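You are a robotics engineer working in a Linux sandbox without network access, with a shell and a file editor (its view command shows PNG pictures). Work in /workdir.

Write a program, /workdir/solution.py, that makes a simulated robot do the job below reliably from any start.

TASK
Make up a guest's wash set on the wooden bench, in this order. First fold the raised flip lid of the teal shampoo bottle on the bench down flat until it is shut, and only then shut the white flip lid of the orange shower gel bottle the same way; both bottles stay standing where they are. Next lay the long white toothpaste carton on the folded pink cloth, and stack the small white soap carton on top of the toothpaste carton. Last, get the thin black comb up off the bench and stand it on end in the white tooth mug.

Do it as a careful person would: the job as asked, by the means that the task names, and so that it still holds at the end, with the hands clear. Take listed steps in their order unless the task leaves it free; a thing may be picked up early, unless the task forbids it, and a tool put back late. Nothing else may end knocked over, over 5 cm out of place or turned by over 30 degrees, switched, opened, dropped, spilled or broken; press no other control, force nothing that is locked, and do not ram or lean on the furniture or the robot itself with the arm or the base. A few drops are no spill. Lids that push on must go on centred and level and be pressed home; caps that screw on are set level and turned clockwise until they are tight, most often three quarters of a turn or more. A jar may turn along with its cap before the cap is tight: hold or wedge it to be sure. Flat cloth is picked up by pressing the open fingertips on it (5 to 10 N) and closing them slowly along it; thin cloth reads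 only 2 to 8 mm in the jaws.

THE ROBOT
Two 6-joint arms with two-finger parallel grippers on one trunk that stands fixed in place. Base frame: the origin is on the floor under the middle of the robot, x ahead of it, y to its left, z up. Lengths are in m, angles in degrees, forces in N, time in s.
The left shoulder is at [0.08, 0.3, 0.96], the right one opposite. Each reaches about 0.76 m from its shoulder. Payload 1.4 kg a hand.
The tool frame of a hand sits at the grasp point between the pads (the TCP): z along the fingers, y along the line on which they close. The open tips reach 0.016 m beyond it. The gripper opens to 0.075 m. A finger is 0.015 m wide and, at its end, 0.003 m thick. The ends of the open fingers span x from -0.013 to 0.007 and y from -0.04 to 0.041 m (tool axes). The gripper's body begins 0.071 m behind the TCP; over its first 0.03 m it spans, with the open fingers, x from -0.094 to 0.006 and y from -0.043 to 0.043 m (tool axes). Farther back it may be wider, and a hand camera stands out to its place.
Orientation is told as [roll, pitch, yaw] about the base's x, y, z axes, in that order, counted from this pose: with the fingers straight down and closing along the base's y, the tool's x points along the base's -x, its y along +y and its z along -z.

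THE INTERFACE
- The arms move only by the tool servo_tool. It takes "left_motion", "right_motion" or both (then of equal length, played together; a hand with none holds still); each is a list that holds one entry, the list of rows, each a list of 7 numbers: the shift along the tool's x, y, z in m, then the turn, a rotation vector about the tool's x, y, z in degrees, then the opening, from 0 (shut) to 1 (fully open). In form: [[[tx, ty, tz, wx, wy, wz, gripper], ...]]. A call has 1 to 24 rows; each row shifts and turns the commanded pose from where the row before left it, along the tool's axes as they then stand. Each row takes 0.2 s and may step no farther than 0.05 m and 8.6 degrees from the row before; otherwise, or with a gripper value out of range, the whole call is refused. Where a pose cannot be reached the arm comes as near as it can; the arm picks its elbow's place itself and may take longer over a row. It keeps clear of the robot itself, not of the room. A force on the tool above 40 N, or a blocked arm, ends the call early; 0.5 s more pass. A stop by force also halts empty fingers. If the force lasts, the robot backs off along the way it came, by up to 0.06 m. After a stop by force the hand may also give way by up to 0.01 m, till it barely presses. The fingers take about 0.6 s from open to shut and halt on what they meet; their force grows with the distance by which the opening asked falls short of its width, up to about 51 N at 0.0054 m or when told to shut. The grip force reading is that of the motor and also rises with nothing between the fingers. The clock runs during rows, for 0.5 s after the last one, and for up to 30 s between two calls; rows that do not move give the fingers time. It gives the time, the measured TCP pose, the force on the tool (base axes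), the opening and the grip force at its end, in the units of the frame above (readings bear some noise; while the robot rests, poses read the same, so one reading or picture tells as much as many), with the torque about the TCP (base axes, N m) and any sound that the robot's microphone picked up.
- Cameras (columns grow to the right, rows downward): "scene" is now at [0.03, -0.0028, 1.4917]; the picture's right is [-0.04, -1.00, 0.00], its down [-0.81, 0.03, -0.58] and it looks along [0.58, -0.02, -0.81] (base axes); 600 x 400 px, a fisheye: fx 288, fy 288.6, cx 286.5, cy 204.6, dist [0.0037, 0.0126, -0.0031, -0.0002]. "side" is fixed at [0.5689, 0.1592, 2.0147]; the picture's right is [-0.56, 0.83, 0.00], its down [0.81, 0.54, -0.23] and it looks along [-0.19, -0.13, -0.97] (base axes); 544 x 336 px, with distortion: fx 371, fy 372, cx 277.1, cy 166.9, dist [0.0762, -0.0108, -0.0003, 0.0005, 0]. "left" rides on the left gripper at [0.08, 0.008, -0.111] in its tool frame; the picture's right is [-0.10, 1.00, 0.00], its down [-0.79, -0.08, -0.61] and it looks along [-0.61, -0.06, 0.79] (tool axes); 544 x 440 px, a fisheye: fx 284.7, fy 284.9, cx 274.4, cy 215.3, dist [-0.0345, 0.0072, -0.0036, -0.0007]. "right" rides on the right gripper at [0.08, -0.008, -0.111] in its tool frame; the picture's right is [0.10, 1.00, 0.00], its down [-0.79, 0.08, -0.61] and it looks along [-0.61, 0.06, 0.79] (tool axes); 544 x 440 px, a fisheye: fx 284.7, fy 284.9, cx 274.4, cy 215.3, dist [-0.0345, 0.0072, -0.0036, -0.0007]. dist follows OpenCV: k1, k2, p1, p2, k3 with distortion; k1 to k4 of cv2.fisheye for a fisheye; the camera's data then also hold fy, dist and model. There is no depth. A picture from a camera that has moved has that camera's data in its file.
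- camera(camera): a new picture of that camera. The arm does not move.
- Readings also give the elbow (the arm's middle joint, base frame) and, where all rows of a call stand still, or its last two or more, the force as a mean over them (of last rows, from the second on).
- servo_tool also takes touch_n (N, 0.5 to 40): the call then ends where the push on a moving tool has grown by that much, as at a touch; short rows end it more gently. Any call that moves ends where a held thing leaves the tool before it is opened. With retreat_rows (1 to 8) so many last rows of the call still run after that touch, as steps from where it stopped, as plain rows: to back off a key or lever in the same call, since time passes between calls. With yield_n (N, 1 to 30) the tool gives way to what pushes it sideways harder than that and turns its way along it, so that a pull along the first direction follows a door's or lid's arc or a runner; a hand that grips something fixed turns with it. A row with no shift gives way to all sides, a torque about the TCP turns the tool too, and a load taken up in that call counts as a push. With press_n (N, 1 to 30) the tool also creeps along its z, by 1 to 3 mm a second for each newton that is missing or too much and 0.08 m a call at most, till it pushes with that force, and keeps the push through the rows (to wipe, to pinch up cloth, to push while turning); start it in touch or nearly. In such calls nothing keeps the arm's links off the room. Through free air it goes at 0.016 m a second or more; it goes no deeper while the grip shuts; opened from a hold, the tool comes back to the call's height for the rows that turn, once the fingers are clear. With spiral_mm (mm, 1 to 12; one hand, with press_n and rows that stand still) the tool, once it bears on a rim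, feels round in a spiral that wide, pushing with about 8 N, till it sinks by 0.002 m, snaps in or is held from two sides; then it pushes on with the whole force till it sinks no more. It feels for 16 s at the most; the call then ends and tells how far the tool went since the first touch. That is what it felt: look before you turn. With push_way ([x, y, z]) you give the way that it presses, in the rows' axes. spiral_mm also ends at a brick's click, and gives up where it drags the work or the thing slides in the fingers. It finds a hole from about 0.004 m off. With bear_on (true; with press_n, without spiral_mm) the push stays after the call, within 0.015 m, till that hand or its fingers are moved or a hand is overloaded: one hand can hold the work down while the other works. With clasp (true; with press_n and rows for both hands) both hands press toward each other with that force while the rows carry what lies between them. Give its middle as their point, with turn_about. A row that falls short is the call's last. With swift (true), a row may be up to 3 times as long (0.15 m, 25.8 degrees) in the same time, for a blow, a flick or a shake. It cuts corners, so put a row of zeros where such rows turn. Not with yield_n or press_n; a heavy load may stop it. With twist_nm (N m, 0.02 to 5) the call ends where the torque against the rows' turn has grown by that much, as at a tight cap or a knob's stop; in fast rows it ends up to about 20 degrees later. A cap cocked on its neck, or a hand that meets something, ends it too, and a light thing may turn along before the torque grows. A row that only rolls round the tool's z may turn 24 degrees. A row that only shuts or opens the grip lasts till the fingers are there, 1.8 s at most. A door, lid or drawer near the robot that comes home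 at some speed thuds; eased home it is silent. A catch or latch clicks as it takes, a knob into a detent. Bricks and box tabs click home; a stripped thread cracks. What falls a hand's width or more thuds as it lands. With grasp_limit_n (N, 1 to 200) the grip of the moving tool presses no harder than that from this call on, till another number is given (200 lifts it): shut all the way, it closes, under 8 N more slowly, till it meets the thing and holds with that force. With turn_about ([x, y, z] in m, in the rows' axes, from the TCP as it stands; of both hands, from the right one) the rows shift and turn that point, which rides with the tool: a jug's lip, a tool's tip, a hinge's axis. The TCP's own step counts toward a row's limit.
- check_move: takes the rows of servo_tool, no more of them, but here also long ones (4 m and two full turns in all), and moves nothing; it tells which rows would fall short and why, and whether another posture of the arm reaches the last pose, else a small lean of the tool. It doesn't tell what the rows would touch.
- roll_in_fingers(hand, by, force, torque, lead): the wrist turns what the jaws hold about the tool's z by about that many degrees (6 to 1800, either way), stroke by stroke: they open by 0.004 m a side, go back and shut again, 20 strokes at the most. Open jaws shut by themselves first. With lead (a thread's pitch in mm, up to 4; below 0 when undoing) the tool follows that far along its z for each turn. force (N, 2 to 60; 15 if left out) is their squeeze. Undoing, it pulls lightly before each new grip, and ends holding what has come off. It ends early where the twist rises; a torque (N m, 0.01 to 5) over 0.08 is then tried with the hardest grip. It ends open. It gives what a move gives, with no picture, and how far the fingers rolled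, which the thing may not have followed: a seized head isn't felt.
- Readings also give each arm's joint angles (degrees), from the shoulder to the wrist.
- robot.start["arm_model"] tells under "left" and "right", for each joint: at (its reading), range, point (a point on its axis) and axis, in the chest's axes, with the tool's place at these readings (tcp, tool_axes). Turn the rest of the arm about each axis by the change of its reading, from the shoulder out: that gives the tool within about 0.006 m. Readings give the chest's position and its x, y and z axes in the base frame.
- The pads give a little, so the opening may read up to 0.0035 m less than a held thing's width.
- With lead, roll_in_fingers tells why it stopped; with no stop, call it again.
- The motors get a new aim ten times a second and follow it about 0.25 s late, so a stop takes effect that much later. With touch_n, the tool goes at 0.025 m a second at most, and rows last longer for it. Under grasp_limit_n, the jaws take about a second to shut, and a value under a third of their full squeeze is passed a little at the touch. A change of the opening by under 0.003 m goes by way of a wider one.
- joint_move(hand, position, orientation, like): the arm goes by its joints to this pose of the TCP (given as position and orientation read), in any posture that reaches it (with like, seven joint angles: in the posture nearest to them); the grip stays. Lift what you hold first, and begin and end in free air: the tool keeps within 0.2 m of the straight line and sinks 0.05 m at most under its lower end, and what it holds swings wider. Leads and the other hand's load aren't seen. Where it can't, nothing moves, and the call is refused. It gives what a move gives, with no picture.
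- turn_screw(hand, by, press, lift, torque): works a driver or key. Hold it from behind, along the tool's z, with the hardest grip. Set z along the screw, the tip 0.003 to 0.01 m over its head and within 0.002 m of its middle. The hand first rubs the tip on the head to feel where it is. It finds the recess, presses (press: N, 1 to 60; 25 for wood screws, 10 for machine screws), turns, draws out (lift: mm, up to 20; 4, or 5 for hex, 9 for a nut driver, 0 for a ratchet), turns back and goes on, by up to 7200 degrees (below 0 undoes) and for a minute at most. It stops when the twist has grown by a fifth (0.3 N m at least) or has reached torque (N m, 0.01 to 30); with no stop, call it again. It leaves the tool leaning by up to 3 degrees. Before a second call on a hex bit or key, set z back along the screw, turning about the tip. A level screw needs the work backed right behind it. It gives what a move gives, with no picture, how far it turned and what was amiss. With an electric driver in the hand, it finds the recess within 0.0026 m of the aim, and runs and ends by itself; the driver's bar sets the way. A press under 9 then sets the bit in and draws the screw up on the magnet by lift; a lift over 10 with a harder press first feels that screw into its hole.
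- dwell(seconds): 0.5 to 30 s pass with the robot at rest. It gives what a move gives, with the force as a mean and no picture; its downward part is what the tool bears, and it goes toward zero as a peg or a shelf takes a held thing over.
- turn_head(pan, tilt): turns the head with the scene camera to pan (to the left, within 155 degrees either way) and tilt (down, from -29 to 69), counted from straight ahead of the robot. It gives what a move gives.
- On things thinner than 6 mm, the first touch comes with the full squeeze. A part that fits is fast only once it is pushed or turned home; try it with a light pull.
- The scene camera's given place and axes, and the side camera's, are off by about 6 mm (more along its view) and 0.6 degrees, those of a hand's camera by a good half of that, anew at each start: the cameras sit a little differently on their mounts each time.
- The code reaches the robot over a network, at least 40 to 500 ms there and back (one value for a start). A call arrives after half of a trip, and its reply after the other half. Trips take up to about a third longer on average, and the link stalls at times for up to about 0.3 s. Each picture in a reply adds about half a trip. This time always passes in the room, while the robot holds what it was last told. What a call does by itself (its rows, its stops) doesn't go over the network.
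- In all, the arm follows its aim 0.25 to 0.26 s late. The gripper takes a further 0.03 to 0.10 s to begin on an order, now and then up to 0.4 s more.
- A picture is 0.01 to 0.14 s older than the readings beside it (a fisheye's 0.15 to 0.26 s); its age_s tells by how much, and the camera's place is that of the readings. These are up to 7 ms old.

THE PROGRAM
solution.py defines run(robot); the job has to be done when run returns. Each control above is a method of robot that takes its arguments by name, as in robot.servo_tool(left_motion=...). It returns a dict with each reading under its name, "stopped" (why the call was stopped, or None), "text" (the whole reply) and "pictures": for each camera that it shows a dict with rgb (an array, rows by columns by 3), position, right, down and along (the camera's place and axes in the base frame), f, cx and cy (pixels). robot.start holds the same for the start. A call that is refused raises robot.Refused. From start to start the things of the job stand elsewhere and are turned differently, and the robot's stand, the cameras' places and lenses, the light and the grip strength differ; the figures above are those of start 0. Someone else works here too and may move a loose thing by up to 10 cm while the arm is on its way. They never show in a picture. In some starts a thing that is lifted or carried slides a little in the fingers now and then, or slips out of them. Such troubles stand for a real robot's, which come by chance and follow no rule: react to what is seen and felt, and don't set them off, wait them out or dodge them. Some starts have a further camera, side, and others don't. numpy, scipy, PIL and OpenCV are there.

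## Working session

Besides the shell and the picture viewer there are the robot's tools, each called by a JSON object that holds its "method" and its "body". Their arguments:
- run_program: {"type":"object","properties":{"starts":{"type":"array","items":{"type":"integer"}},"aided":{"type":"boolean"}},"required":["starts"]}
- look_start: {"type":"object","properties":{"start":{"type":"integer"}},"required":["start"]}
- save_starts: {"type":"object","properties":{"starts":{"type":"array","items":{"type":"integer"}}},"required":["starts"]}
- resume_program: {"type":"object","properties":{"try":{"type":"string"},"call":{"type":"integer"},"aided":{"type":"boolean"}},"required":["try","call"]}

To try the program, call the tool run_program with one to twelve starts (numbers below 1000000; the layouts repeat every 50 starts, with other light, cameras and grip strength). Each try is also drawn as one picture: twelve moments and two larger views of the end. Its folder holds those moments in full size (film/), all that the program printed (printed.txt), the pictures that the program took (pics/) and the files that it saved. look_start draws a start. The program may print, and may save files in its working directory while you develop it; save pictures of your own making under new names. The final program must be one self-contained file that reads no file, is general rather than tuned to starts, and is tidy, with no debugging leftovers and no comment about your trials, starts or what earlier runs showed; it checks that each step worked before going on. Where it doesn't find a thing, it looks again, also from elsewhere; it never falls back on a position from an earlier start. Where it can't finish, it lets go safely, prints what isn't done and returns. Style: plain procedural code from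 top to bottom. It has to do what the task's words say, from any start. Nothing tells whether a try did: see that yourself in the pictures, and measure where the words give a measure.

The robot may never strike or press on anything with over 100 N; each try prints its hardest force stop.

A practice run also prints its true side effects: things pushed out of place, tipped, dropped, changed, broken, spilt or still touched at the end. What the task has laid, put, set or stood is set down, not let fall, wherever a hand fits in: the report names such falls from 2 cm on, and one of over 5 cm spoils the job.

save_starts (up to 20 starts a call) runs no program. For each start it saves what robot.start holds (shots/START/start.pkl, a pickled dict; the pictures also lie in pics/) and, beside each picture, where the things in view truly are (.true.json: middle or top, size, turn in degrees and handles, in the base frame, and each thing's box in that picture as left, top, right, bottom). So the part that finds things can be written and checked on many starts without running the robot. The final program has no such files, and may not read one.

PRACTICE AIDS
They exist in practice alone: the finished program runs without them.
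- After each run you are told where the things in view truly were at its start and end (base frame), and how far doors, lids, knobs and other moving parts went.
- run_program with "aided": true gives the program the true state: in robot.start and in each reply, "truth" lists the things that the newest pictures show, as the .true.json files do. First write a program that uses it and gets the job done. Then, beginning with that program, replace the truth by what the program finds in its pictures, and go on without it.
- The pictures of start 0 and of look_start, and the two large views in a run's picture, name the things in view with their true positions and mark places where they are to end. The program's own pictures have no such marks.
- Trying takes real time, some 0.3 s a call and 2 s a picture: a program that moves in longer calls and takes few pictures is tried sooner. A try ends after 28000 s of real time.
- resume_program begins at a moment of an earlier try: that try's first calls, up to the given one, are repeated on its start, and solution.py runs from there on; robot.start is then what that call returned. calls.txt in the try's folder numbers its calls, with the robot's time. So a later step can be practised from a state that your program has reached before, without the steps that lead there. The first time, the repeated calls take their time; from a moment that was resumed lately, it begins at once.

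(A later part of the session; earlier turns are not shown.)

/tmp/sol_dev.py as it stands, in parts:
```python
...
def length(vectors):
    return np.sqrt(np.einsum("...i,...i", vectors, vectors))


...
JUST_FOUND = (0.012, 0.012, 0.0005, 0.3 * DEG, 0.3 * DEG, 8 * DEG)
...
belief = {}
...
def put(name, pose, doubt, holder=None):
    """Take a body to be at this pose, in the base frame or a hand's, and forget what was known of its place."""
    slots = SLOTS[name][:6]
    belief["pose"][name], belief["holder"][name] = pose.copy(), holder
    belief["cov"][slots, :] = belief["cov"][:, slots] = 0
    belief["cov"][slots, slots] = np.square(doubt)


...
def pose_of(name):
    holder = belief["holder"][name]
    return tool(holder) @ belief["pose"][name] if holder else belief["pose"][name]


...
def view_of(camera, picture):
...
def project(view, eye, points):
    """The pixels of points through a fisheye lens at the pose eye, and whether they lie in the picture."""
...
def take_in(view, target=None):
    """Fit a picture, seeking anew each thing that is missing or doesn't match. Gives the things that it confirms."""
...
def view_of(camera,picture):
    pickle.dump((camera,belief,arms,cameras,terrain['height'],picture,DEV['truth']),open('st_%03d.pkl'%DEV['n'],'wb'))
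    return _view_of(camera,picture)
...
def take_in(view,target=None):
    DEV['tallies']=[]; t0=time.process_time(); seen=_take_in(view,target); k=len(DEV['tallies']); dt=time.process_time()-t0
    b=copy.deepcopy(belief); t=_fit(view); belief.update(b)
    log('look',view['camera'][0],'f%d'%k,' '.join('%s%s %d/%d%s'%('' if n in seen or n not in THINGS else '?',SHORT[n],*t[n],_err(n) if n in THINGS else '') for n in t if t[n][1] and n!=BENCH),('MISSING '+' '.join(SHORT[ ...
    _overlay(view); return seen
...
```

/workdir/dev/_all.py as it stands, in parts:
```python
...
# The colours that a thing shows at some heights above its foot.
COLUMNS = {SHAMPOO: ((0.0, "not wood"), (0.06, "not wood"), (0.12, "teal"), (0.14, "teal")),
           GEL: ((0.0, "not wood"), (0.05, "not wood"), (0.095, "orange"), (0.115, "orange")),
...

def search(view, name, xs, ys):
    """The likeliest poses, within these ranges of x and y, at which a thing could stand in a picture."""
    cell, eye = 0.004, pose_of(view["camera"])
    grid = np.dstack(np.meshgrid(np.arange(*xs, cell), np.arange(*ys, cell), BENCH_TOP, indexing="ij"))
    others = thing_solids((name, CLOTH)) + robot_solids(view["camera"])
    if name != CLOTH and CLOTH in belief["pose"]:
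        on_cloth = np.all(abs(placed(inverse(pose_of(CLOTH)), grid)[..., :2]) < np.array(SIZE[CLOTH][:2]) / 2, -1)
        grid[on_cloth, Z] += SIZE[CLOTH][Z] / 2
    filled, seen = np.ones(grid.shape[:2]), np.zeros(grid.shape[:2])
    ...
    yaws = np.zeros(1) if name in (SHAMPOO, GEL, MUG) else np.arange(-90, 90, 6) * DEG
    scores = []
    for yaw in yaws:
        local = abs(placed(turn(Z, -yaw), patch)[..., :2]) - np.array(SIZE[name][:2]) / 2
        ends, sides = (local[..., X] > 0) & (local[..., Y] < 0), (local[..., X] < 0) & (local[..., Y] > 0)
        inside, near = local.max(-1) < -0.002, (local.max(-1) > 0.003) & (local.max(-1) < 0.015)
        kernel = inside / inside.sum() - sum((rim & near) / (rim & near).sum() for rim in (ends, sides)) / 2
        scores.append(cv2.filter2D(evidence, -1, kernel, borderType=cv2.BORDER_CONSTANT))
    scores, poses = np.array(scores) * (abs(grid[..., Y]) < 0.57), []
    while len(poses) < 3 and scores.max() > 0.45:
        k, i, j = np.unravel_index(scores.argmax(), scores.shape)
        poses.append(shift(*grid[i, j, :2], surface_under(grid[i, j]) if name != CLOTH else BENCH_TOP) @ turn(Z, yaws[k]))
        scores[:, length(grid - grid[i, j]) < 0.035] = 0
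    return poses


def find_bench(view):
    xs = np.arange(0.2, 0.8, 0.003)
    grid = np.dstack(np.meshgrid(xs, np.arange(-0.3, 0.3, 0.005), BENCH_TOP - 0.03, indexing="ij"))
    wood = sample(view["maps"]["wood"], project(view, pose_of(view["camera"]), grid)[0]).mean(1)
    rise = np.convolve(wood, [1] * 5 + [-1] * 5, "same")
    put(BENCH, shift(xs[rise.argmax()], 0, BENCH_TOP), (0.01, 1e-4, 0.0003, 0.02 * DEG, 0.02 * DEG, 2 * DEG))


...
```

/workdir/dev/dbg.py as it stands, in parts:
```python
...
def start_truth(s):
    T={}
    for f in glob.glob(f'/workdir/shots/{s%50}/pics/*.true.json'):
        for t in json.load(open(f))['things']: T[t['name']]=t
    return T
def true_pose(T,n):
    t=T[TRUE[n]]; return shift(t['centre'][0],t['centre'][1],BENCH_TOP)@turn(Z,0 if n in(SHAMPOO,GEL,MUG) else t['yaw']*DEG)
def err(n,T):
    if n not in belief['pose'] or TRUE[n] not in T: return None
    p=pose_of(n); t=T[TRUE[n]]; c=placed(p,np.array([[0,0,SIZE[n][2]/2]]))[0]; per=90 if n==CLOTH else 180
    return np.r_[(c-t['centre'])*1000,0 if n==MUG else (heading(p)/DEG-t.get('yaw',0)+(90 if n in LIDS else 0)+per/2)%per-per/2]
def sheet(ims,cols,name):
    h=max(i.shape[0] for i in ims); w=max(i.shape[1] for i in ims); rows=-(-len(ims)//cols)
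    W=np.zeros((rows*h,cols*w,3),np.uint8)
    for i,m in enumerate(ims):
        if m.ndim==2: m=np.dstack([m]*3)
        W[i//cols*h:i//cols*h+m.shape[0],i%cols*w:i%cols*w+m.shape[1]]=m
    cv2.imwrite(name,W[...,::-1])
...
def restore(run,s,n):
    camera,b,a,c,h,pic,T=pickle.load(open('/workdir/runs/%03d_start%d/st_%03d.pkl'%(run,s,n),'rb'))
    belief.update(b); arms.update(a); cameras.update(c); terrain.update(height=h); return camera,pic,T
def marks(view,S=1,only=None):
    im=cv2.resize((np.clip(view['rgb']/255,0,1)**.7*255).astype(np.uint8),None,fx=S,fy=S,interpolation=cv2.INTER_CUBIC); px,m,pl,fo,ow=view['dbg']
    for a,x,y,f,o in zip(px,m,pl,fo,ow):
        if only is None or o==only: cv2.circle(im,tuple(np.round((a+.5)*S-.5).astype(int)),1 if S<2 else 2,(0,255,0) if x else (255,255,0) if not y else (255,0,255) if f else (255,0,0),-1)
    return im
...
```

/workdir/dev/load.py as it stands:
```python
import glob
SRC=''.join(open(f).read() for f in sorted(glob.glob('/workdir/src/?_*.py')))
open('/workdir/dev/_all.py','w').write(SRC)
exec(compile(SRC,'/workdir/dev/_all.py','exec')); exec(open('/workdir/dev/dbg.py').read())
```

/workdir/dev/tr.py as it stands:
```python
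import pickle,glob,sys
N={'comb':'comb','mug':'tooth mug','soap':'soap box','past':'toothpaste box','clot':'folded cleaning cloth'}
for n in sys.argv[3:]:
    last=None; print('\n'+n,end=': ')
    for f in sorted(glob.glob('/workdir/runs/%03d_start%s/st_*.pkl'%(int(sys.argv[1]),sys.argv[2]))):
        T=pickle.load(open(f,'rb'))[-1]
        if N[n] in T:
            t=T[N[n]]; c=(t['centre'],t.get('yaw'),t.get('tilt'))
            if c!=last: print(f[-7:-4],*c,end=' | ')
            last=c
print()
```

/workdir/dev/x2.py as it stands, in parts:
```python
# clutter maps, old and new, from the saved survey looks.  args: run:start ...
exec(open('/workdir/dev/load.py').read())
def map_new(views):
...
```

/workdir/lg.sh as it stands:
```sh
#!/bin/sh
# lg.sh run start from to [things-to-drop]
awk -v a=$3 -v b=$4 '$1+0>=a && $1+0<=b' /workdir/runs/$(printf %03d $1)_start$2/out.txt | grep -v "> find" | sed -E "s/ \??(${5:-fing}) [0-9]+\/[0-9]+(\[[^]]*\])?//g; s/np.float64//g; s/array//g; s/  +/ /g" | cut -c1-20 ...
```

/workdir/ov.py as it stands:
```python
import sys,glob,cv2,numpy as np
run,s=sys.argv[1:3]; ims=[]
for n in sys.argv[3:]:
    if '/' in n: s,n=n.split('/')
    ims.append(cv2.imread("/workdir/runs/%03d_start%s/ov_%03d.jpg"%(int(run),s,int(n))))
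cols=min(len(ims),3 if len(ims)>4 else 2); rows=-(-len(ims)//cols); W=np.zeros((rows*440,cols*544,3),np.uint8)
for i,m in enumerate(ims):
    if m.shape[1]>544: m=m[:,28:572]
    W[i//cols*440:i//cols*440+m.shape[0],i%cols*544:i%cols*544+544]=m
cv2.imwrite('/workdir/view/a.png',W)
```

{"method": "run_program", "body": {"starts": [51,52,54,55,56,57,58,59], "aided": true}}

```text
start 51: the program ran to its end; ended at 288 s after 147 calls; force stops 0; side effects: none; picture: runs/027_start51/film.png
truly, at the start (base frame, m): shampoo bottle flip lid middle [0.578, -0.25, 1.064], turned to 110.0 degrees (shut 0.0, open 150.0); shower gel bottle flip lid middle [0.58, -0.13, 1.044], turned to 110.0 degrees (shut 0.0, open 150.0); toothpaste box middle [0.555, 0.293, 0.869], turned 6.0 degrees; folded cleaning cloth middle [0.728, 0.098, 0.86], turned 89.0 degrees; soap box middle [0.515, 0.05, 0.867], turned 90.0 degrees; comb middle [0.551, -0.173, 0.852], turned -92.0 degrees; tooth mug middle [0.561, -0.391, 0.9], turned -22.0 degrees; shampoo bottle middle [0.61, -0.25, 0.947], turned 90.0 degrees; shower gel bottle middle [0.61, -0.13, 0.938], turned 90.0 degrees; soap pump head middle [0.81, -0.26, 0.864], slid to -0.0 (shut 0.0, open 0.012); cleaning cupboard drawer middle [0.781, 0.34, 0.729], slid to 0.0 (shut 0.0, open 0.575); soap pump middle [0.842, -0.191, 0.866], turned -30.0 degrees; right soap cupboard door middle [0.537, -0.284, 0.461], turned to 0.0 degrees (shut 0.0, open 108.0)
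truly, at the end (base frame, m): shampoo bottle flip lid middle [0.61, -0.25, 1.05], turned to -0.0 degrees (shut 0.0, open 150.0); shower gel bottle flip lid middle [0.61, -0.13, 1.03], turned to -0.0 degrees (shut 0.0, open 150.0); toothpaste box middle [0.714, 0.103, 0.889], turned -21.0 degrees; folded cleaning cloth middle [0.728, 0.098, 0.86], turned 89.0 degrees; soap box middle [0.697, 0.11, 0.925], turned 158.0 degrees; comb middle [0.579, -0.389, 0.941], turned 7.0 degrees; tooth mug middle [0.561, -0.391, 0.9], turned -22.0 degrees; hand towel middle [-0.198, 0.682, 1.02], its own corners [[-0.342, 0.666, 0.868], [-0.057, 0.669, 0.871], [-0.061, 0.701, 0.898], [-0.338, 0.692, 0.9]], 7% lying open
truly, parts that move: shampoo bottle flip lid turns from 0 (shut) to 150 (open) degrees: 110 at the start, -0 to 110 on the way, -0 at the end; shower gel bottle flip lid turns from 0 (shut) to 150 (open) degrees: 110 at the start, -0 to 110 on the way, -0 at the end; soap pump head slides from 0 (shut) to 12 (open) mm: -0 at the start, -0 to -0 on the way, -0 at the end; cleaning cupboard drawer slides from 0 (shut) to 575 (open) mm: 0 at the start, 0 to 0 on the way, 0 at the end; right soap cupboard door turns from 0 (shut) to 108 (open) degrees: 0 at the start, 0 to 0 on the way, 0 at the end; left soap cupboard door turns from 0 (shut) to 108 (open) degrees: 0 at the start, 0 to 0 on the way, 0 at the end; pump sleeve turns from 0 (shut) to 360 (open) degrees: 0 at the start, 0 to 0 on the way, 0 at the end
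The wash set is made up.

start 52: the program ran to its end; ended at 284 s after 149 calls; force stops 0; side effects: none; picture: runs/027_start52/film.png
truly, at the start (base frame, m): shampoo bottle flip lid middle [0.578, -0.15, 1.064], turned to 110.0 degrees (shut 0.0, open 150.0); shower gel bottle flip lid middle [0.58, -0.03, 1.044], turned to 110.0 degrees (shut 0.0, open 150.0); toothpaste box middle [0.607, 0.358, 0.869], turned 179.0 degrees; folded cleaning cloth middle [0.65, 0.17, 0.86], turned 90.0 degrees; soap box middle [0.515, 0.15, 0.867], turned 90.0 degrees; comb middle [0.525, -0.057, 0.852], turned -98.0 degrees; tooth mug middle [0.697, -0.282, 0.9], turned -94.0 degrees; shampoo bottle middle [0.61, -0.15, 0.947], turned 90.0 degrees; shower gel bottle middle [0.61, -0.03, 0.938], turned 90.0 degrees; sponge middle [0.82, -0.39, 0.866]; soap pump head middle [0.81, -0.16, 0.864], slid to -0.0 (shut 0.0, open 0.012); cleaning cupboard drawer middle [0.781, 0.44, 0.729], slid to 0.0 (shut 0.0, open 0.575)
truly, at the end (base frame, m): shampoo bottle flip lid middle [0.61, -0.15, 1.05], turned to -0.0 degrees (shut 0.0, open 150.0); shower gel bottle flip lid middle [0.61, -0.03, 1.03], turned to -0.0 degrees (shut 0.0, open 150.0); toothpaste box middle [0.648, 0.171, 0.889], turned 139.0 degrees; folded cleaning cloth middle [0.65, 0.17, 0.86], turned 90.0 degrees; soap box middle [0.643, 0.178, 0.925], turned 150.0 degrees; comb middle [0.683, -0.279, 0.941], turned 176.0 degrees; tooth mug middle [0.702, -0.28, 0.9], turned -93.0 degrees; hand towel middle [-0.198, 0.782, 1.02], its own corners [[-0.342, 0.766, 0.868], [-0.057, 0.769, 0.871], [-0.061, 0.801, 0.898], [-0.338, 0.792, 0.9]], 7% lying open
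truly, parts that move: shampoo bottle flip lid turns from 0 (shut) to 150 (open) degrees: 110 at the start, -0 to 110 on the way, -0 at the end; shower gel bottle flip lid turns from 0 (shut) to 150 (open) degrees: 110 at the start, -0 to 110 on the way, -0 at the end; soap pump head slides from 0 (shut) to 12 (open) mm: -0 at the start, -0 to -0 on the way, -0 at the end; cleaning cupboard drawer slides from 0 (shut) to 575 (open) mm: 0 at the start, 0 to 0 on the way, 0 at the end; pump sleeve turns from 0 (shut) to 360 (open) degrees: -0 at the start, -0 to -0 on the way, -0 at the end; left soap cupboard door turns from 0 (shut) to 108 (open) degrees: 0 at the start, 0 to 0 on the way, 0 at the end; right soap cupboard door turns from 0 (shut) to 108 (open) degrees: 0 at the start, 0 to 0 on the way, 0 at the end
The wash set is made up.

start 54: the program ran to its end; ended at 472 s after 214 calls; force stops 0; side effects: none; picture: runs/027_start54/film.png
truly, at the start (base frame, m): shampoo bottle flip lid middle [0.478, -0.25, 1.064], turned to 110.0 degrees (shut 0.0, open 150.0); shower gel bottle flip lid middle [0.48, -0.13, 1.044], turned to 110.0 degrees (shut 0.0, open 150.0); toothpaste box middle [0.615, 0.243, 0.869], turned 152.0 degrees; folded cleaning cloth middle [0.565, 0.049, 0.86], turned -169.0 degrees; soap box middle [0.415, 0.05, 0.867], turned 90.0 degrees; comb middle [0.414, -0.242, 0.852], turned 86.0 degrees; tooth mug middle [0.589, -0.302, 0.9], turned 5.0 degrees; shampoo bottle middle [0.51, -0.25, 0.947], turned 90.0 degrees; shower gel bottle middle [0.51, -0.13, 0.938], turned 90.0 degrees; cleaning cupboard drawer middle [0.681, 0.34, 0.729], slid to 0.0 (shut 0.0, open 0.575); soap pump head middle [0.71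, -0.26, 0.864], slid to -0.0 (shut 0.0, open 0.012); face cloth middle [0.783, 0.457, 0.853], its own corners [[0.916, 0.33, 0.854], [0.911, 0.58, 0.853], [0.659, 0.578, 0.854], [0.664, 0.329, 0.853]], 100% lying open; soap refill bottle middle [0.81, 0.21, 0.951], turned -100.0 degrees; soap pump middle [0.742, -0.191, 0.866], turned -30.0 degrees; right soap cupboard door middle [0.437, -0.284, 0.461], turned to 0.0 degrees (shut 0.0, open 108.0)
truly, at the end (base frame, m): shampoo bottle flip lid middle [0.51, -0.25, 1.05], turned to -0.0 degrees (shut 0.0, open 150.0); shower gel bottle flip lid middle [0.51, -0.13, 1.03], turned to -0.0 degrees (shut 0.0, open 150.0); toothpaste box middle [0.562, 0.047, 0.889], turned 152.0 degrees; folded cleaning cloth middle [0.565, 0.049, 0.86], turned -169.0 degrees; soap box middle [0.564, 0.046, 0.925], turned 153.0 degrees; comb middle [0.575, -0.315, 0.941], turned 44.0 degrees; tooth mug middle [0.589, -0.302, 0.9], turned 6.0 degrees
truly, parts that move: shampoo bottle flip lid turns from 0 (shut) to 150 (open) degrees: 110 at the start, -0 to 110 on the way, -0 at the end; shower gel bottle flip lid turns from 0 (shut) to 150 (open) degrees: 110 at the start, -0 to 110 on the way, -0 at the end; cleaning cupboard drawer slides from 0 (shut) to 575 (open) mm: 0 at the start, 0 to 0 on the way, 0 at the end; soap pump head slides from 0 (shut) to 12 (open) mm: -0 at the start, -0 to -0 on the way, -0 at the end; right soap cupboard door turns from 0 (shut) to 108 (open) degrees: 0 at the start, 0 to 0 on the way, 0 at the end; left soap cupboard door turns from 0 (shut) to 108 (open) degrees: 0 at the start, 0 to 0 on the way, 0 at the end
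Trouble at 49 can't find the tooth mug
Trouble at 112 the toothpaste carton isn't where it was
The wash set is made up.

start 55: the program ran to its end; ended at 359 s after 163 calls; force stops 0; side effects: none; picture: runs/027_start55/film.png
truly, at the start (base frame, m): shampoo bottle flip lid middle [0.478, -0.1, 1.064], turned to 110.0 degrees (shut 0.0, open 150.0); shower gel bottle flip lid middle [0.48, 0.02, 1.044], turned to 110.0 degrees (shut 0.0, open 150.0); toothpaste box middle [0.516, 0.434, 0.869], turned -153.0 degrees; folded cleaning cloth middle [0.572, 0.243, 0.86], turned -85.0 degrees; soap box middle [0.408, 0.242, 0.867], turned 82.0 degrees; comb middle [0.445, -0.053, 0.852], turned -87.0 degrees; tooth mug middle [0.427, -0.208, 0.9], turned -151.0 degrees; shampoo bottle middle [0.51, -0.1, 0.947], turned 90.0 degrees; shower gel bottle middle [0.51, 0.02, 0.938], turned 90.0 degrees; sponge middle [0.72, -0.34, 0.866]; cleaning cupboard drawer middle [0.681, 0.49, 0.729], slid to 0.0 (shut 0.0, open 0.575); soap pump head middle [0.71, -0.11, 0.864], slid to -0.0 (shut 0.0, open 0.012)
truly, at the end (base frame, m): shampoo bottle flip lid middle [0.51, -0.1, 1.05], turned to -0.0 degrees (shut 0.0, open 150.0); shower gel bottle flip lid middle [0.51, 0.02, 1.03], turned to -0.0 degrees (shut 0.0, open 150.0); toothpaste box middle [0.578, 0.243, 0.889], turned 165.0 degrees; folded cleaning cloth middle [0.573, 0.243, 0.86], turned -85.0 degrees; soap box middle [0.578, 0.242, 0.925], turned 166.0 degrees; comb middle [0.418, -0.193, 0.941], turned -59.0 degrees; tooth mug middle [0.427, -0.209, 0.9], turned -150.0 degrees
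truly, parts that move: shampoo bottle flip lid turns from 0 (shut) to 150 (open) degrees: 110 at the start, -0 to 110 on the way, -0 at the end; shower gel bottle flip lid turns from 0 (shut) to 150 (open) degrees: 110 at the start, -0 to 110 on the way, -0 at the end; cleaning cupboard drawer slides from 0 (shut) to 575 (open) mm: 0 at the start, 0 to 0 on the way, 0 at the end; soap pump head slides from 0 (shut) to 12 (open) mm: -0 at the start, -0 to -0 on the way, -0 at the end; left soap cupboard door turns from 0 (shut) to 108 (open) degrees: 0 at the start, 0 to 0 on the way, 0 at the end; right soap cupboard door turns from 0 (shut) to 108 (open) degrees: 0 at the start, 0 to 0 on the way, 0 at the end; pump sleeve turns from 0 (shut) to 360 (open) degrees: 0 at the start, 0 to 0 on the way, 0 at the end
The wash set is made up.

start 56: the program ran to its end; ended at 318 s after 142 calls; force stops 0; side effects: none; picture: runs/027_start56/film.png
truly, at the start (base frame, m): shampoo bottle flip lid middle [0.478, -0.15, 1.064], turned to 110.0 degrees (shut 0.0, open 150.0); shower gel bottle flip lid middle [0.48, -0.03, 1.044], turned to 110.0 degrees (shut 0.0, open 150.0); toothpaste box middle [0.507, 0.373, 0.869], turned 15.0 degrees; folded cleaning cloth middle [0.604, 0.194, 0.86], turned 45.0 degrees; soap box middle [0.415, 0.15, 0.867], turned 90.0 degrees; comb middle [0.417, -0.034, 0.852], turned 70.0 degrees; tooth mug middle [0.618, -0.228, 0.9], turned 56.0 degrees; shampoo bottle middle [0.51, -0.15, 0.947], turned 90.0 degrees; shower gel bottle middle [0.51, -0.03, 0.938], turned 90.0 degrees; sponge middle [0.72, -0.39, 0.866]; soap pump head middle [0.71, -0.16, 0.864], slid to -0.0 (shut 0.0, open 0.012); soap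 pump middle [0.742, -0.091, 0.866], turned -30.0 degrees; top drawer chest drawer middle [0.681, -0.56, 0.728], slid to 0.0 (shut 0.0, open 0.575); basin plug middle [0.71, -0.59, 0.863], turned 90.0 degrees; cleaning cupboard drawer middle [0.681, 0.44, 0.729], slid to 0.0 (shut 0.0, open 0.575); right soap cupboard door middle [0.437, -0.184, 0.461], turned to 0.0 degrees (shut 0.0, open 108.0)
truly, at the end (base frame, m): shampoo bottle flip lid middle [0.51, -0.15, 1.05], turned to -0.0 degrees (shut 0.0, open 150.0); shower gel bottle flip lid middle [0.51, -0.03, 1.03], turned to -0.0 degrees (shut 0.0, open 150.0); toothpaste box middle [0.605, 0.196, 0.889], turned -4.0 degrees; folded cleaning cloth middle [0.604, 0.194, 0.86], turned 45.0 degrees; soap box middle [0.605, 0.196, 0.925], turned 176.0 degrees; comb middle [0.637, -0.22, 0.941], turned 28.0 degrees; tooth mug middle [0.621, -0.228, 0.9], turned 58.0 degrees
truly, parts that move: shampoo bottle flip lid turns from 0 (shut) to 150 (open) degrees: 110 at the start, -0 to 110 on the way, -0 at the end; shower gel bottle flip lid turns from 0 (shut) to 150 (open) degrees: 110 at the start, -0 to 110 on the way, -0 at the end; soap pump head slides from 0 (shut) to 12 (open) mm: -0 at the start, -0 to -0 on the way, -0 at the end; top drawer chest drawer slides from 0 (shut) to 575 (open) mm: 0 at the start, 0 to 0 on the way, 0 at the end; cleaning cupboard drawer slides from 0 (shut) to 575 (open) mm: 0 at the start, 0 to 0 on the way, 0 at the end; right soap cupboard door turns from 0 (shut) to 108 (open) degrees: 0 at the start, 0 to 0 on the way, 0 at the end; left soap cupboard door turns from 0 (shut) to 108 (open) degrees: 0 at the start, 0 to 0 on the way, 0 at the end; pump sleeve turns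 from 0 (shut) to 360 (open) degrees: 0 at the start, 0 to 0 on the way, -0 at the end
The wash set is made up.

start 57: the program ran to its end; ended at 290 s after 152 calls; force stops 0; side effects: none; picture: runs/027_start57/film.png
truly, at the start (base frame, m): shampoo bottle flip lid middle [0.428, -0.15, 1.064], turned to 110.0 degrees (shut 0.0, open 150.0); shower gel bottle flip lid middle [0.43, -0.03, 1.044], turned to 110.0 degrees (shut 0.0, open 150.0); toothpaste box middle [0.534, 0.468, 0.869], turned -81.0 degrees; folded cleaning cloth middle [0.536, 0.184, 0.86], turned 88.0 degrees; soap box middle [0.382, 0.114, 0.867], turned 85.0 degrees; comb middle [0.378, -0.109, 0.852], turned -85.0 degrees; tooth mug middle [0.558, -0.28, 0.9], turned 101.0 degrees; shampoo bottle middle [0.46, -0.15, 0.947], turned 90.0 degrees; shower gel bottle middle [0.46, -0.03, 0.938], turned 90.0 degrees; sponge middle [0.67, -0.39, 0.866]; soap pump head middle [0.66, -0.16, 0.864], slid to -0.0 (shut 0.0, open 0.012); cleaning cupboard drawer middle [0.631, 0.44, 0.729], slid to 0.0 (shut 0.0, open 0.575); soap pump middle [0.692, -0.091, 0.866], turned -30.0 degrees; soap refill bottle middle [0.76, 0.31, 0.951], turned -100.0 degrees; soap bottle middle [0.67, 0.03, 0.906], turned -90.0 degrees; top drawer chest drawer middle [0.631, -0.56, 0.728], slid to 0.0 (shut 0.0, open 0.575)
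truly, at the end (base frame, m): shampoo bottle flip lid middle [0.46, -0.15, 1.05], turned to -0.0 degrees (shut 0.0, open 150.0); shower gel bottle flip lid middle [0.46, -0.03, 1.03], turned to -0.0 degrees (shut 0.0, open 150.0); toothpaste box middle [0.533, 0.184, 0.889], turned 158.0 degrees; folded cleaning cloth middle [0.536, 0.184, 0.86], turned 88.0 degrees; soap box middle [0.534, 0.184, 0.925], turned 159.0 degrees; comb middle [0.543, -0.291, 0.941], turned -142.0 degrees; tooth mug middle [0.558, -0.28, 0.9], turned 101.0 degrees
truly, parts that move: shampoo bottle flip lid turns from 0 (shut) to 150 (open) degrees: 110 at the start, -0 to 110 on the way, -0 at the end; shower gel bottle flip lid turns from 0 (shut) to 150 (open) degrees: 110 at the start, -0 to 110 on the way, -0 at the end; soap pump head slides from 0 (shut) to 12 (open) mm: -0 at the start, -0 to -0 on the way, -0 at the end; cleaning cupboard drawer slides from 0 (shut) to 575 (open) mm: 0 at the start, 0 to 0 on the way, 0 at the end; top drawer chest drawer slides from 0 (shut) to 575 (open) mm: 0 at the start, 0 to 0 on the way, 0 at the end; left soap cupboard door turns from 0 (shut) to 108 (open) degrees: 0 at the start, 0 to 0 on the way, 0 at the end; right soap cupboard door turns from 0 (shut) to 108 (open) degrees: 0 at the start, 0 to 0 on the way, 0 at the end
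Trouble at 54 the toothpaste carton isn't where it was
The wash set is made up.

start 58: the program ran to its end; ended at 839 s after 290 calls; force stops 0; side effects: comb on the floor; picture: runs/027_start58/film.png
truly, at the start (base frame, m): shampoo bottle flip lid middle [0.478, -0.15, 1.064], turned to 110.0 degrees (shut 0.0, open 150.0); shower gel bottle flip lid middle [0.48, -0.03, 1.044], turned to 110.0 degrees (shut 0.0, open 150.0); toothpaste box middle [0.589, 0.355, 0.869], turned 20.0 degrees; folded cleaning cloth middle [0.623, 0.184, 0.86], turned 93.0 degrees; soap box middle [0.415, 0.15, 0.867], turned 90.0 degrees; comb middle [0.401, -0.043, 0.852], turned 96.0 degrees; tooth mug middle [0.547, -0.268, 0.9], turned -10.0 degrees; shampoo bottle middle [0.51, -0.15, 0.947], turned 90.0 degrees; shower gel bottle middle [0.51, -0.03, 0.938], turned 90.0 degrees; sponge middle [0.72, -0.39, 0.866]; soap pump head middle [0.71, -0.16, 0.864], slid to -0.0 (shut 0.0, open 0.012); cleaning cupboard drawer middle [0.681, 0.44, 0.729], slid to 0.0 (shut 0.0, open 0.575); soap pump middle [0.742, -0.091, 0.866], turned -30.0 degrees; soap refill bottle middle [0.81, 0.31, 0.951], turned -100.0 degrees; top drawer chest drawer middle [0.681, -0.56, 0.728], slid to 0.0 (shut 0.0, open 0.575); soap bottle middle [0.72, 0.03, 0.906], turned -90.0 degrees
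truly, at the end (base frame, m): shampoo bottle flip lid middle [0.51, -0.15, 1.05], turned to -0.0 degrees (shut 0.0, open 150.0); shower gel bottle flip lid middle [0.51, -0.03, 1.03], turned to -0.0 degrees (shut 0.0, open 150.0); toothpaste box middle [0.624, 0.185, 0.889], turned -17.0 degrees; folded cleaning cloth middle [0.623, 0.184, 0.86], turned 93.0 degrees; soap box middle [0.625, 0.186, 0.925], turned 163.0 degrees; comb middle [0.231, -0.193, 0.002], turned -140.0 degrees; tooth mug middle [0.547, -0.268, 0.9], turned -10.0 degrees
truly, parts that move: shampoo bottle flip lid turns from 0 (shut) to 150 (open) degrees: 110 at the start, -0 to 110 on the way, -0 at the end; shower gel bottle flip lid turns from 0 (shut) to 150 (open) degrees: 110 at the start, -0 to 110 on the way, -0 at the end; soap pump head slides from 0 (shut) to 12 (open) mm: -0 at the start, -0 to -0 on the way, -0 at the end; cleaning cupboard drawer slides from 0 (shut) to 575 (open) mm: 0 at the start, 0 to 0 on the way, 0 at the end; top drawer chest drawer slides from 0 (shut) to 575 (open) mm: 0 at the start, 0 to 0 on the way, 0 at the end; right soap cupboard door turns from 0 (shut) to 108 (open) degrees: 0 at the start, 0 to 0 on the way, 0 at the end; left soap cupboard door turns from 0 (shut) to 108 (open) degrees: 0 at the start, 0 to 0 on the way, 0 at the end
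Trouble at 125 stopped in row 11 (right hand): the held thing left the tool; the commanded pose is now the measured one
Trouble at 147 missed the comb
Trouble at 167 missed the comb
Trouble at 184 missed the comb
Trouble at 202 missed the comb
Trouble at 219 missed the comb
Trouble at 236 missed the comb
Trouble at 253 missed the comb
Trouble at 270 missed the comb
Trouble at 287 missed the comb
Not done: stand the comb in the mug

start 59: the program ran to its end; ended at 348 s after 166 calls; force stops 0; side effects: none; picture: runs/027_start59/film.png
truly, at the start (base frame, m): shampoo bottle flip lid middle [0.578, -0.15, 1.064], turned to 110.0 degrees (shut 0.0, open 150.0); shower gel bottle flip lid middle [0.58, -0.03, 1.044], turned to 110.0 degrees (shut 0.0, open 150.0); toothpaste box middle [0.733, 0.344, 0.869], turned -161.0 degrees; folded cleaning cloth middle [0.65, 0.17, 0.86], turned 90.0 degrees; soap box middle [0.515, 0.15, 0.867], turned 90.0 degrees; comb middle [0.531, -0.037, 0.852], turned -98.0 degrees; tooth mug middle [0.573, -0.384, 0.9], turned 142.0 degrees; shampoo bottle middle [0.61, -0.15, 0.947], turned 90.0 degrees; shower gel bottle middle [0.61, -0.03, 0.938], turned 90.0 degrees; sponge middle [0.82, -0.39, 0.866]; cleaning cupboard drawer middle [0.781, 0.44, 0.729], slid to 0.0 (shut 0.0, open 0.575); soap pump head middle [0.81, -0.16, 0.864], slid to -0.0 (shut 0.0, open 0.012)
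truly, at the end (base frame, m): shampoo bottle flip lid middle [0.61, -0.15, 1.05], turned to -0.0 degrees (shut 0.0, open 150.0); shower gel bottle flip lid middle [0.61, -0.03, 1.03], turned to -0.0 degrees (shut 0.0, open 150.0); toothpaste box middle [0.648, 0.171, 0.889], turned 138.0 degrees; folded cleaning cloth middle [0.65, 0.17, 0.86], turned 90.0 degrees; soap box middle [0.65, 0.174, 0.925], turned 149.0 degrees; comb middle [0.554, -0.383, 0.941], turned 177.0 degrees; tooth mug middle [0.573, -0.384, 0.9], turned 142.0 degrees; hand towel middle [-0.198, 0.782, 1.02], its own corners [[-0.342, 0.766, 0.868], [-0.057, 0.769, 0.871], [-0.061, 0.801, 0.898], [-0.338, 0.792, 0.9]], 7% lying open
truly, parts that move: shampoo bottle flip lid turns from 0 (shut) to 150 (open) degrees: 110 at the start, -0 to 110 on the way, -0 at the end; shower gel bottle flip lid turns from 0 (shut) to 150 (open) degrees: 110 at the start, -0 to 110 on the way, -0 at the end; cleaning cupboard drawer slides from 0 (shut) to 575 (open) mm: 0 at the start, 0 to 0 on the way, 0 at the end; soap pump head slides from 0 (shut) to 12 (open) mm: -0 at the start, -0 to -0 on the way, -0 at the end; left soap cupboard door turns from 0 (shut) to 108 (open) degrees: 0 at the start, 0 to 0 on the way, 0 at the end; right soap cupboard door turns from 0 (shut) to 108 (open) degrees: 0 at the start, 0 to 0 on the way, 0 at the end; top drawer chest drawer slides from 0 (shut) to 575 (open) mm: 0 at the start, 0 to 0 on the way, 0 at the end
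Trouble at 52 the toothpaste carton isn't where it was
Trouble at 130 stopped in row 2 (right hand): the held thing left the tool; the commanded pose is now the measured one
The wash set is made up.
```

```bash
cd /workdir && ./lg.sh 27 58 100 150 'teal|oran|fing|clot|past|soap'; python dev/tr.py 27 58 comb | cut -c1-600; echo; ./lg.sh 27 59 108 140 'teal|oran|fing|clot|past|soap';  python dev/tr.py 27 59 comb | cut -c1-600
```

```text
101 look l f2 
101 = free_path ('l', 1, ([70., 0., 85., 85., 0., 0.]))
103 look s f2 mug 36/36[-2 6 1] comb 23/23[-6 4 -1 1d] 
103 = rests_on (np.True_, 'past', ([-0.2, 1.3, 21.9]))
103 = rests_on (np.True_, 'soap', ([ 3.5, 1.1, 36.5]))
103 # -> True cpu 5
103 # stand_comb comb
104 look s f1 mug 36/36[-2 6 1] comb 23/23[-6 4 -1 1d] 
104 = plan_transfer [39.5 -3.9] -83: 4.5 right x-60 yaw180 roll0 lean5 False
105 look s f1 mug 36/36[-2 6 1] comb 23/23[-6 4 -1 1d] 
105 > pick_up comb
105 = plan_transfer [39.5 -3.9] -83: 4.5 right x-60 yaw180 roll0 lean5 False
106 = set_fingers r 0.058 -> 0.0577
106 = free_path ('r', 2, ([ 47., 45., 35., 97., -4., -50.]))
109 look r f2 comb 39/39[-5 4 -1 1d] 
110 = settle (([ 0.3, -0.3, 0.5]), (0.3))
111 look r f1 comb 45/45[-5 4 -1 1d] 
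114 = settle (([-1.5, 0.8, -1.1]), (0.4))
116 = bear_down (True, ([ 0.4, 0.5, -0. ]))
117 = set_fingers r 0.052 -> 0.0514
118 = set_fingers r 0.047 -> 0.0465
119 = set_fingers r 0.043 -> 0.0430
120 = set_fingers r 0.037 -> 0.0392
121 = set_fingers r 0.000 -> 0.0392
123 = settle (([ 1.1, -1.3, 0.8]), (0.2))
124 look r f2 comb 31/33[-5 5 -3 1d] 
124 > set_down right comb
124 = free_path ('r', 3, ([ -5., -5., 113., -23., -25., 1.]))
125 !! servo_tool stopped stopped in row 11 (right hand): the held thing left the tool; the commanded pose is now the measured one heard thud, thud
125 TROUBLE stopped in row 11 (right hand): the held thing left the tool; the commanded pose is now the measured one ['stand_comb', 'transfer', 'set_down', 'travel', 'follow']
125 # g
125 > clear_hands
126 = set_fingers r 0.000 -> 0.0000
127 = set_fingers r 0.058 -> 0.0584
128 = free_path ('r', 1, ([-70., 0., 85., 85., 0., 0.]))
129 # -> None cpu 0
129 # stand_comb comb
130 look s f4 mug 36/36[-1 6 0] comb 15/15[124 60 849 49d] 
130 = plan_transfer [ 35.5 -13.3] -91: 0.0 right x60 yaw-0 roll0 lean-25 False
131 look s f1 mug 36/36[-1 6 0] comb 15/15[124 60 849 49d] 
131 > pick_up comb
131 = plan_transfer [ 35.5 -13.3] -91: 0.0 right x60 yaw-0 roll0 lean-25 False
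132 = set_fingers r 0.058 -> 0.0584
132 = free_path ('r', 1, ([ -4., 4., 101., 76., -22., 87.]))
134 look r f1 mug 46/47[-1 7 1] comb 31/31[127 61 844 51d] 
134 = plan_transfer [ 35.8 -13.2] -89: 0.0 right x60 yaw-0 roll0 lean-25 False
135 = set_fingers r 0.058 -> 0.0584
135 = free_path ('r', 1, ([ -6., 8., 99., 76., -25., 82.]))
137 look r f1 mug 45/45[-1 7 1] comb 31/31[127 61 844 51d] 
138 = settle (([ 0.9, -0.6, -1.2]), (0.3))
139 look r f1 mug 33/33[-1 6 1] comb 38/38[128 61 844 52d] 
140 = settle (([0.6, 0.2, 0.8]), (0.6))
142 = bear_down (True, ([ 0.6, -2.8, 8. ]))
143 = set_fingers r 0.052 -> 0.0522
144 = set_fingers r 0.047 -> 0.0469
145 = set_fingers r 0.043 -> 0.0427
146 = set_fingers r 0.037 -> 0.0367
147 = set_fingers r 0.000 -> 0.0035
147 TROUBLE missed the comb ['stand_comb', 'transfer', 'pick_up']
147 # g
147 > clear_hands
148 = set_fingers r 0.075 -> 0.0742
149 = free_path ('r', 1, ([-70., 0., 85., 85., 0., 0.]))
150 # -> None cpu 0
150 # stand_comb comb

comb: 006 [0.401, -0.043, 0.852] 96.0 0 | 124 [0.401, -0.044, 0.883] 95.0 1 | 130 [0.231, -0.193, 0.002] -140.0 0 | 

108 = bear_down (True, ([2.1, 0.6, 4.9]))
109 = set_fingers l 0.075 -> 0.0750
111 look l f1 mug 21/21[13 -3 1] comb 21/21[10 -1 -0 1d] 
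111 = free_path ('l', 1, ([70., 0., 85., 85., 0., 0.]))
113 look s f2 mug 35/36[13 -3 1] comb 37/37[10 -1 -0 1d] 
113 = rests_on (np.True_, 'past', ([ 0.9, -0.3, 21.7]))
113 = rests_on (np.True_, 'soap', ([ 0.3, 3.2, 37. ]))
113 # -> True cpu 6
113 # stand_comb comb
114 look s f1 mug 35/36[13 -2 1] comb 37/37[10 -1 -0 1d] 
114 = plan_transfer [54.1 -3.8] 83: 2.4 right x-76 yaw180 roll0 lean-32 False
115 look s f1 mug 36/36[13 -2 1] comb 37/37[10 -1 -0 1d] 
115 > pick_up comb
115 = plan_transfer [54.1 -3.8] 83: 2.4 right x-76 yaw180 roll0 lean-32 False
116 = set_fingers r 0.058 -> 0.0579
116 = free_path ('r', 2, ([ 4., 37., 61., 74., -31., 103.]))
118 look r f1 ?mug 5/5[15 -2 1] comb 62/68[11 -0 -0 1d] 
119 = settle (([-0. , -0.8, 0.3]), (0.2))
120 look r f4 comb 74/87[12 -0 -0 1d] 
121 = settle (([-0.8, -0.7, -0.7]), (0.4))
123 = bear_down (True, ([-0.5, -1.3, 2.3]))
124 = set_fingers r 0.052 -> 0.0522
125 = set_fingers r 0.047 -> 0.0474
126 = set_fingers r 0.043 -> 0.0435
127 = set_fingers r 0.037 -> 0.0393
128 = set_fingers r 0.000 -> 0.0390
130 !! servo_tool stopped stopped in row 2 (right hand): the held thing left the tool; the commanded pose is now the measured one heard None
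130 TROUBLE stopped in row 2 (right hand): the held thing left the tool; the commanded pose is now the measured one ['stand_comb', 'transfer', 'pick_up', 'settle', 'glide', 'follow']
130 # g
130 > clear_hands
131 = set_fingers r 0.000 -> 0.0000
132 = set_fingers r 0.058 -> 0.0576
133 = free_path ('r', 1, ([-70., 0., 85., 85., 0., 0.]))
134 # -> None cpu 0
134 # stand_comb comb
135 look s f3 mug 35/36[16 -2 1] comb 37/37[12 -1 0 1d] 
135 = plan_transfer [54.4 -3.9] 83: 2.1 right x-76 yaw180 roll0 lean-32 False
136 look s f1 mug 35/36[16 -2 1] comb 37/37[12 -1 1 1d] 
136 > pick_up comb
136 = plan_transfer [54.4 -3.9] 83: 2.0 right x-76 yaw180 roll0 lean-32 False
137 = set_fingers r 0.058 -> 0.0576
137 = free_path ('r', 2, ([ 3., 39., 58., 77., -32., 102.]))
139 look r f1 ?mug 4/4[16 -2 1] comb 64/69[12 -0 -0 1d] 

comb: 006 [0.531, -0.037, 0.852] -98.0 0 | 135 [0.532, -0.038, 0.852] -98.0 0 | 153 [0.533, -0.038, 0.879] -97.0 1 | 156 [0.57, -0.384, 1.064] -167.0 93 | 166 [0.554, -0.383, 0.941] 177.0 112 | 
```

```bash
cd /workdir && ./lg.sh 27 54 0 75 'fing|clot|past|soap|comb|oran' | grep -v free_path
```

```text
 0 # g
 0 > survey
 6 look s f14 teal 58/63 MISSING mug
 8 look l f1 MISSING mug
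 10 look l f1 MISSING mug
 12 look l f2 teal 12/14 MISSING mug
 15 look r f5 teal 58/79[9 2 1 1d] MISSING mug
 17 look r f2 teal 58/74[7 2 1 1d] MISSING mug
 19 look s f2 teal 61/64 MISSING mug
 21 look s f2 teal 57/61 MISSING mug
 23 look s f2 teal 57/62 MISSING mug
 25 look s f2 teal 59/64 MISSING mug
 27 look l f1 ?teal 9/11 MISSING mug
 30 look l f2 MISSING mug
 33 look r f1 teal 36/49[7 2 1 1d] MISSING mug
 36 look r f5 teal 37/39[6 1 1 1d] MISSING mug
 39 look l f2 teal 24/35 MISSING mug
 42 look l f1 MISSING mug
 45 look r f1 teal 30/41[7 -1 1 1d] MISSING mug
 48 look r f1 teal 57/81[5 1 1 0d] MISSING mug
 49 TROUBLE can't find the tooth mug ['survey', 'find']
 49 # g
 49 > clear_hands
 49 # -> None cpu 0
 49 # g
 49 > survey
 51 look s f2 teal 61/63 MISSING mug
 53 look l f2 MISSING mug
 55 look l f1 MISSING mug
 57 look l f2 teal 16/17 MISSING mug
 60 look r f1 teal 53/72[5 1 1 0d] MISSING mug
 62 look r f2 teal 60/74[5 1 1 1d] MISSING mug
 64 look s f2 teal 61/63 MISSING mug
 66 look s f2 teal 61/63 MISSING mug
 68 look s f2 teal 57/61 MISSING mug
 70 look s f2 teal 61/63 MISSING mug
 72 look l f1 teal 10/12 MISSING mug
 75 look l f2 MISSING mug
```

```bash
cd /workdir && ./lg.sh 27 54 75 100 'fing|clot|past|soap|comb|oran' | grep -v free_path | head -12; python ov.py 27 54 15 17 33 36 45 48
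```

```text
 75 look l f2 MISSING mug
 78 look r f1 teal 32/47[4 1 1 0d] MISSING mug
 81 look r f6 teal 35/37[4 1 1 1d] mug 29/32[11 4 0] 
 82 # -> True cpu 17
 82 # shut_lid shampoo bottle
 83 look s f1 teal 61/63 ?mug 1/4[12 4 0] 
 83 = plan_lid ('right', ([ -0., 0., -70.]))
 84 = set_fingers r 0.010 -> 0.0097
 86 look r f3 teal 67/79[4 1 1 0d] ?mug 6/9[10 3 0] 
 87 = settle (([ 0.3, 1.9, -0.5]), (0.5))
 88 look r f3 teal 65/82[4 1 1 1d] mug 16/16[7 2 0] 
 89 = settle (([ 0.7, -1. , 0. ]), (0.5))
```

View /workdir/view/a.png

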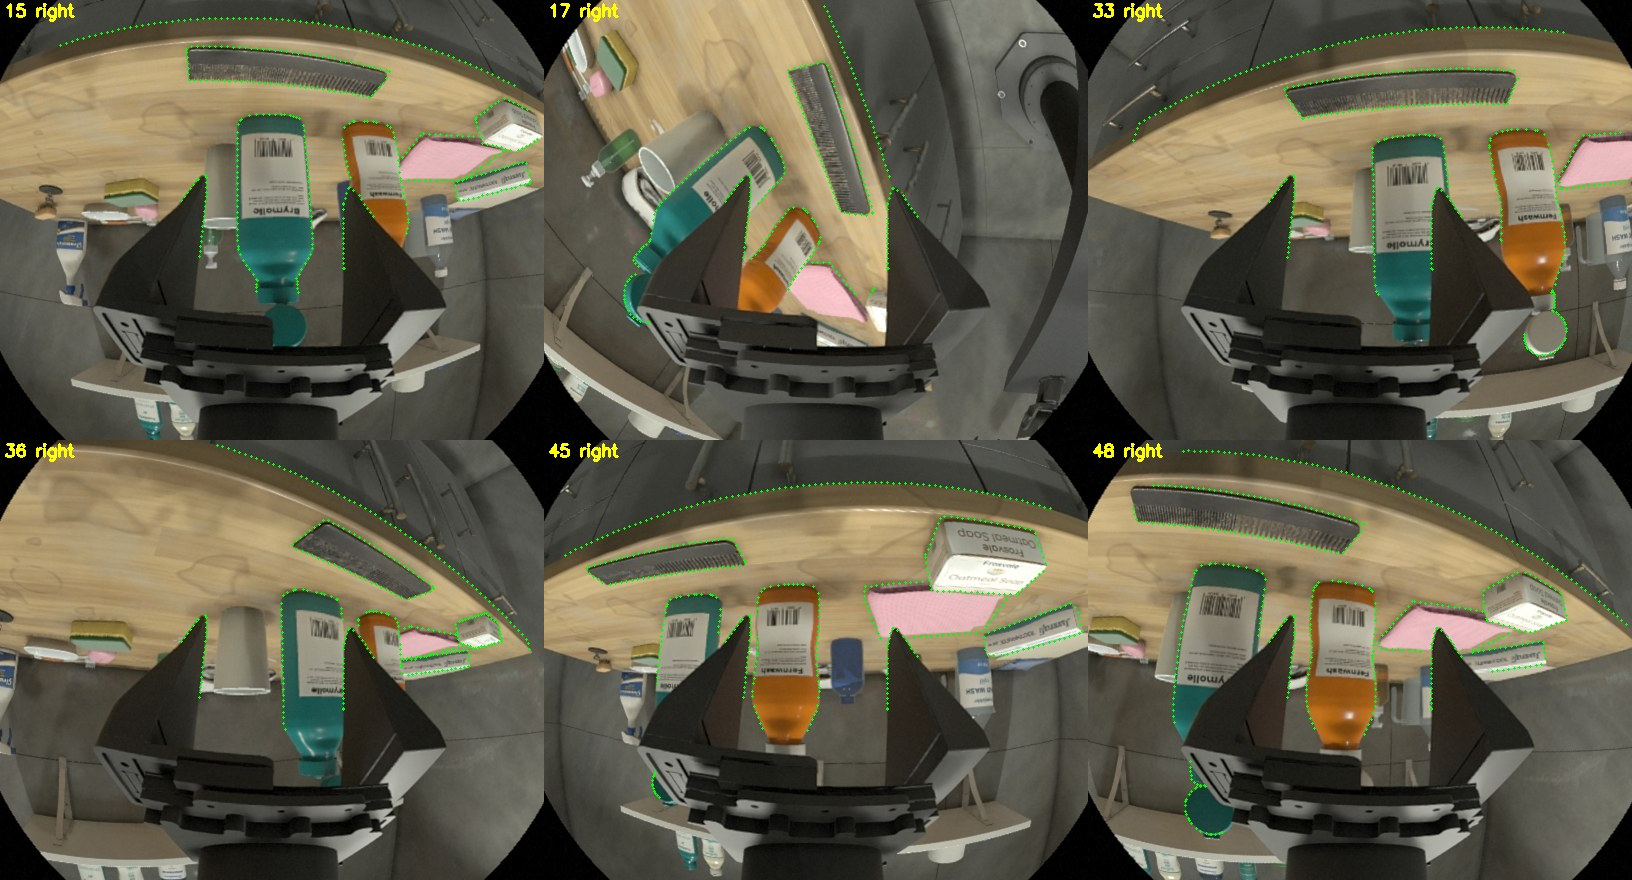

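```bash
cd /workdir && export OPENBLAS_NUM_THREADS=1 && cat > dev/x3.py <<'E'
exec(open('/workdir/dev/load.py').read())
src=SRC[SRC.index('def search'):SRC.index('def find_bench')].replace('< 0.57), []','< 0.57), []; LAST[name]=(scores.max(0).copy(),grid,evidence)')
LAST={}; exec(src); ims=[]; name=eval(sys.argv[1])
for a in sys.argv[2:]:
    run,s,n=map(int,a.split(':')); cam,pic,T=restore(run,s,n); T=dict(start_truth(s),**T); v=view_of(cam,pic); f0=fit; out=[]
    def fit(view):
        p=pose_of(name).copy() if name in belief['pose'] else None; t=f0(view)
        if p is not None and t[name][1]: out.append('%s->%s %d/%d'%(p[:2,3].round(3),pose_of(name)[:2,3].round(3),*t[name]))
        return t
    seen=take_in(v); fit=f0
    sc,g,ev=LAST[name]; d=length((g-true_pose(T,name)[:3,3])[...,:2]); print(a,name in seen,'score %.2f/%.2f'%(sc[d<.03].max(),sc[d>.1].max()),out)
    belief['pose'].get(name) is None and put(name,true_pose(T,name),JUST_FOUND); t=fit(v); print('   from truth',t[name],err(name,T))
    px=project(v,pose_of(cam),true_pose(T,name)[None,:3,3]+[0,0,.05])[0][0].astype(int)
    def cut(im): return cv2.resize(cv2.copyMakeBorder(im,90,90,90,90,0)[px[1]:px[1]+180,px[0]:px[0]+180],(270,270))
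    ims+=[cut(marks(v,1,name)),cut((v['maps']['white']*255).astype(np.uint8)),cut((v['maps']['not wood']*255).astype(np.uint8)),cv2.resize(((ev+.5)*255).clip(0,255).astype(np.uint8)[::-1,::-1],(540,270))[:,270:]]
sheet(ims,4,'view/a.png')
E
python dev/x3.py MUG 27:54:15 27:54:17 27:54:36 27:54:62
```

```text
27:54:15 False score 0.36/0.37 []
   from truth (9, 12) [9.05 2.48 0.1  0.  ]
27:54:17 False score 0.52/0.33 ['[ 0.61 -0.3 ]->[ 0.6 -0.3] 17/22']
   from truth (19, 23) [6.89 2.77 0.06 0.  ]
27:54:36 False score 0.45/0.31 []
   from truth (24, 28) [9.17 2.72 0.1  0.  ]
27:54:62 False score 0.53/0.33 ['[ 0.6 -0.3]->[ 0.6 -0.3] 19/24']
   from truth (20, 23) [5.32 2.56 0.04 0.  ]
```

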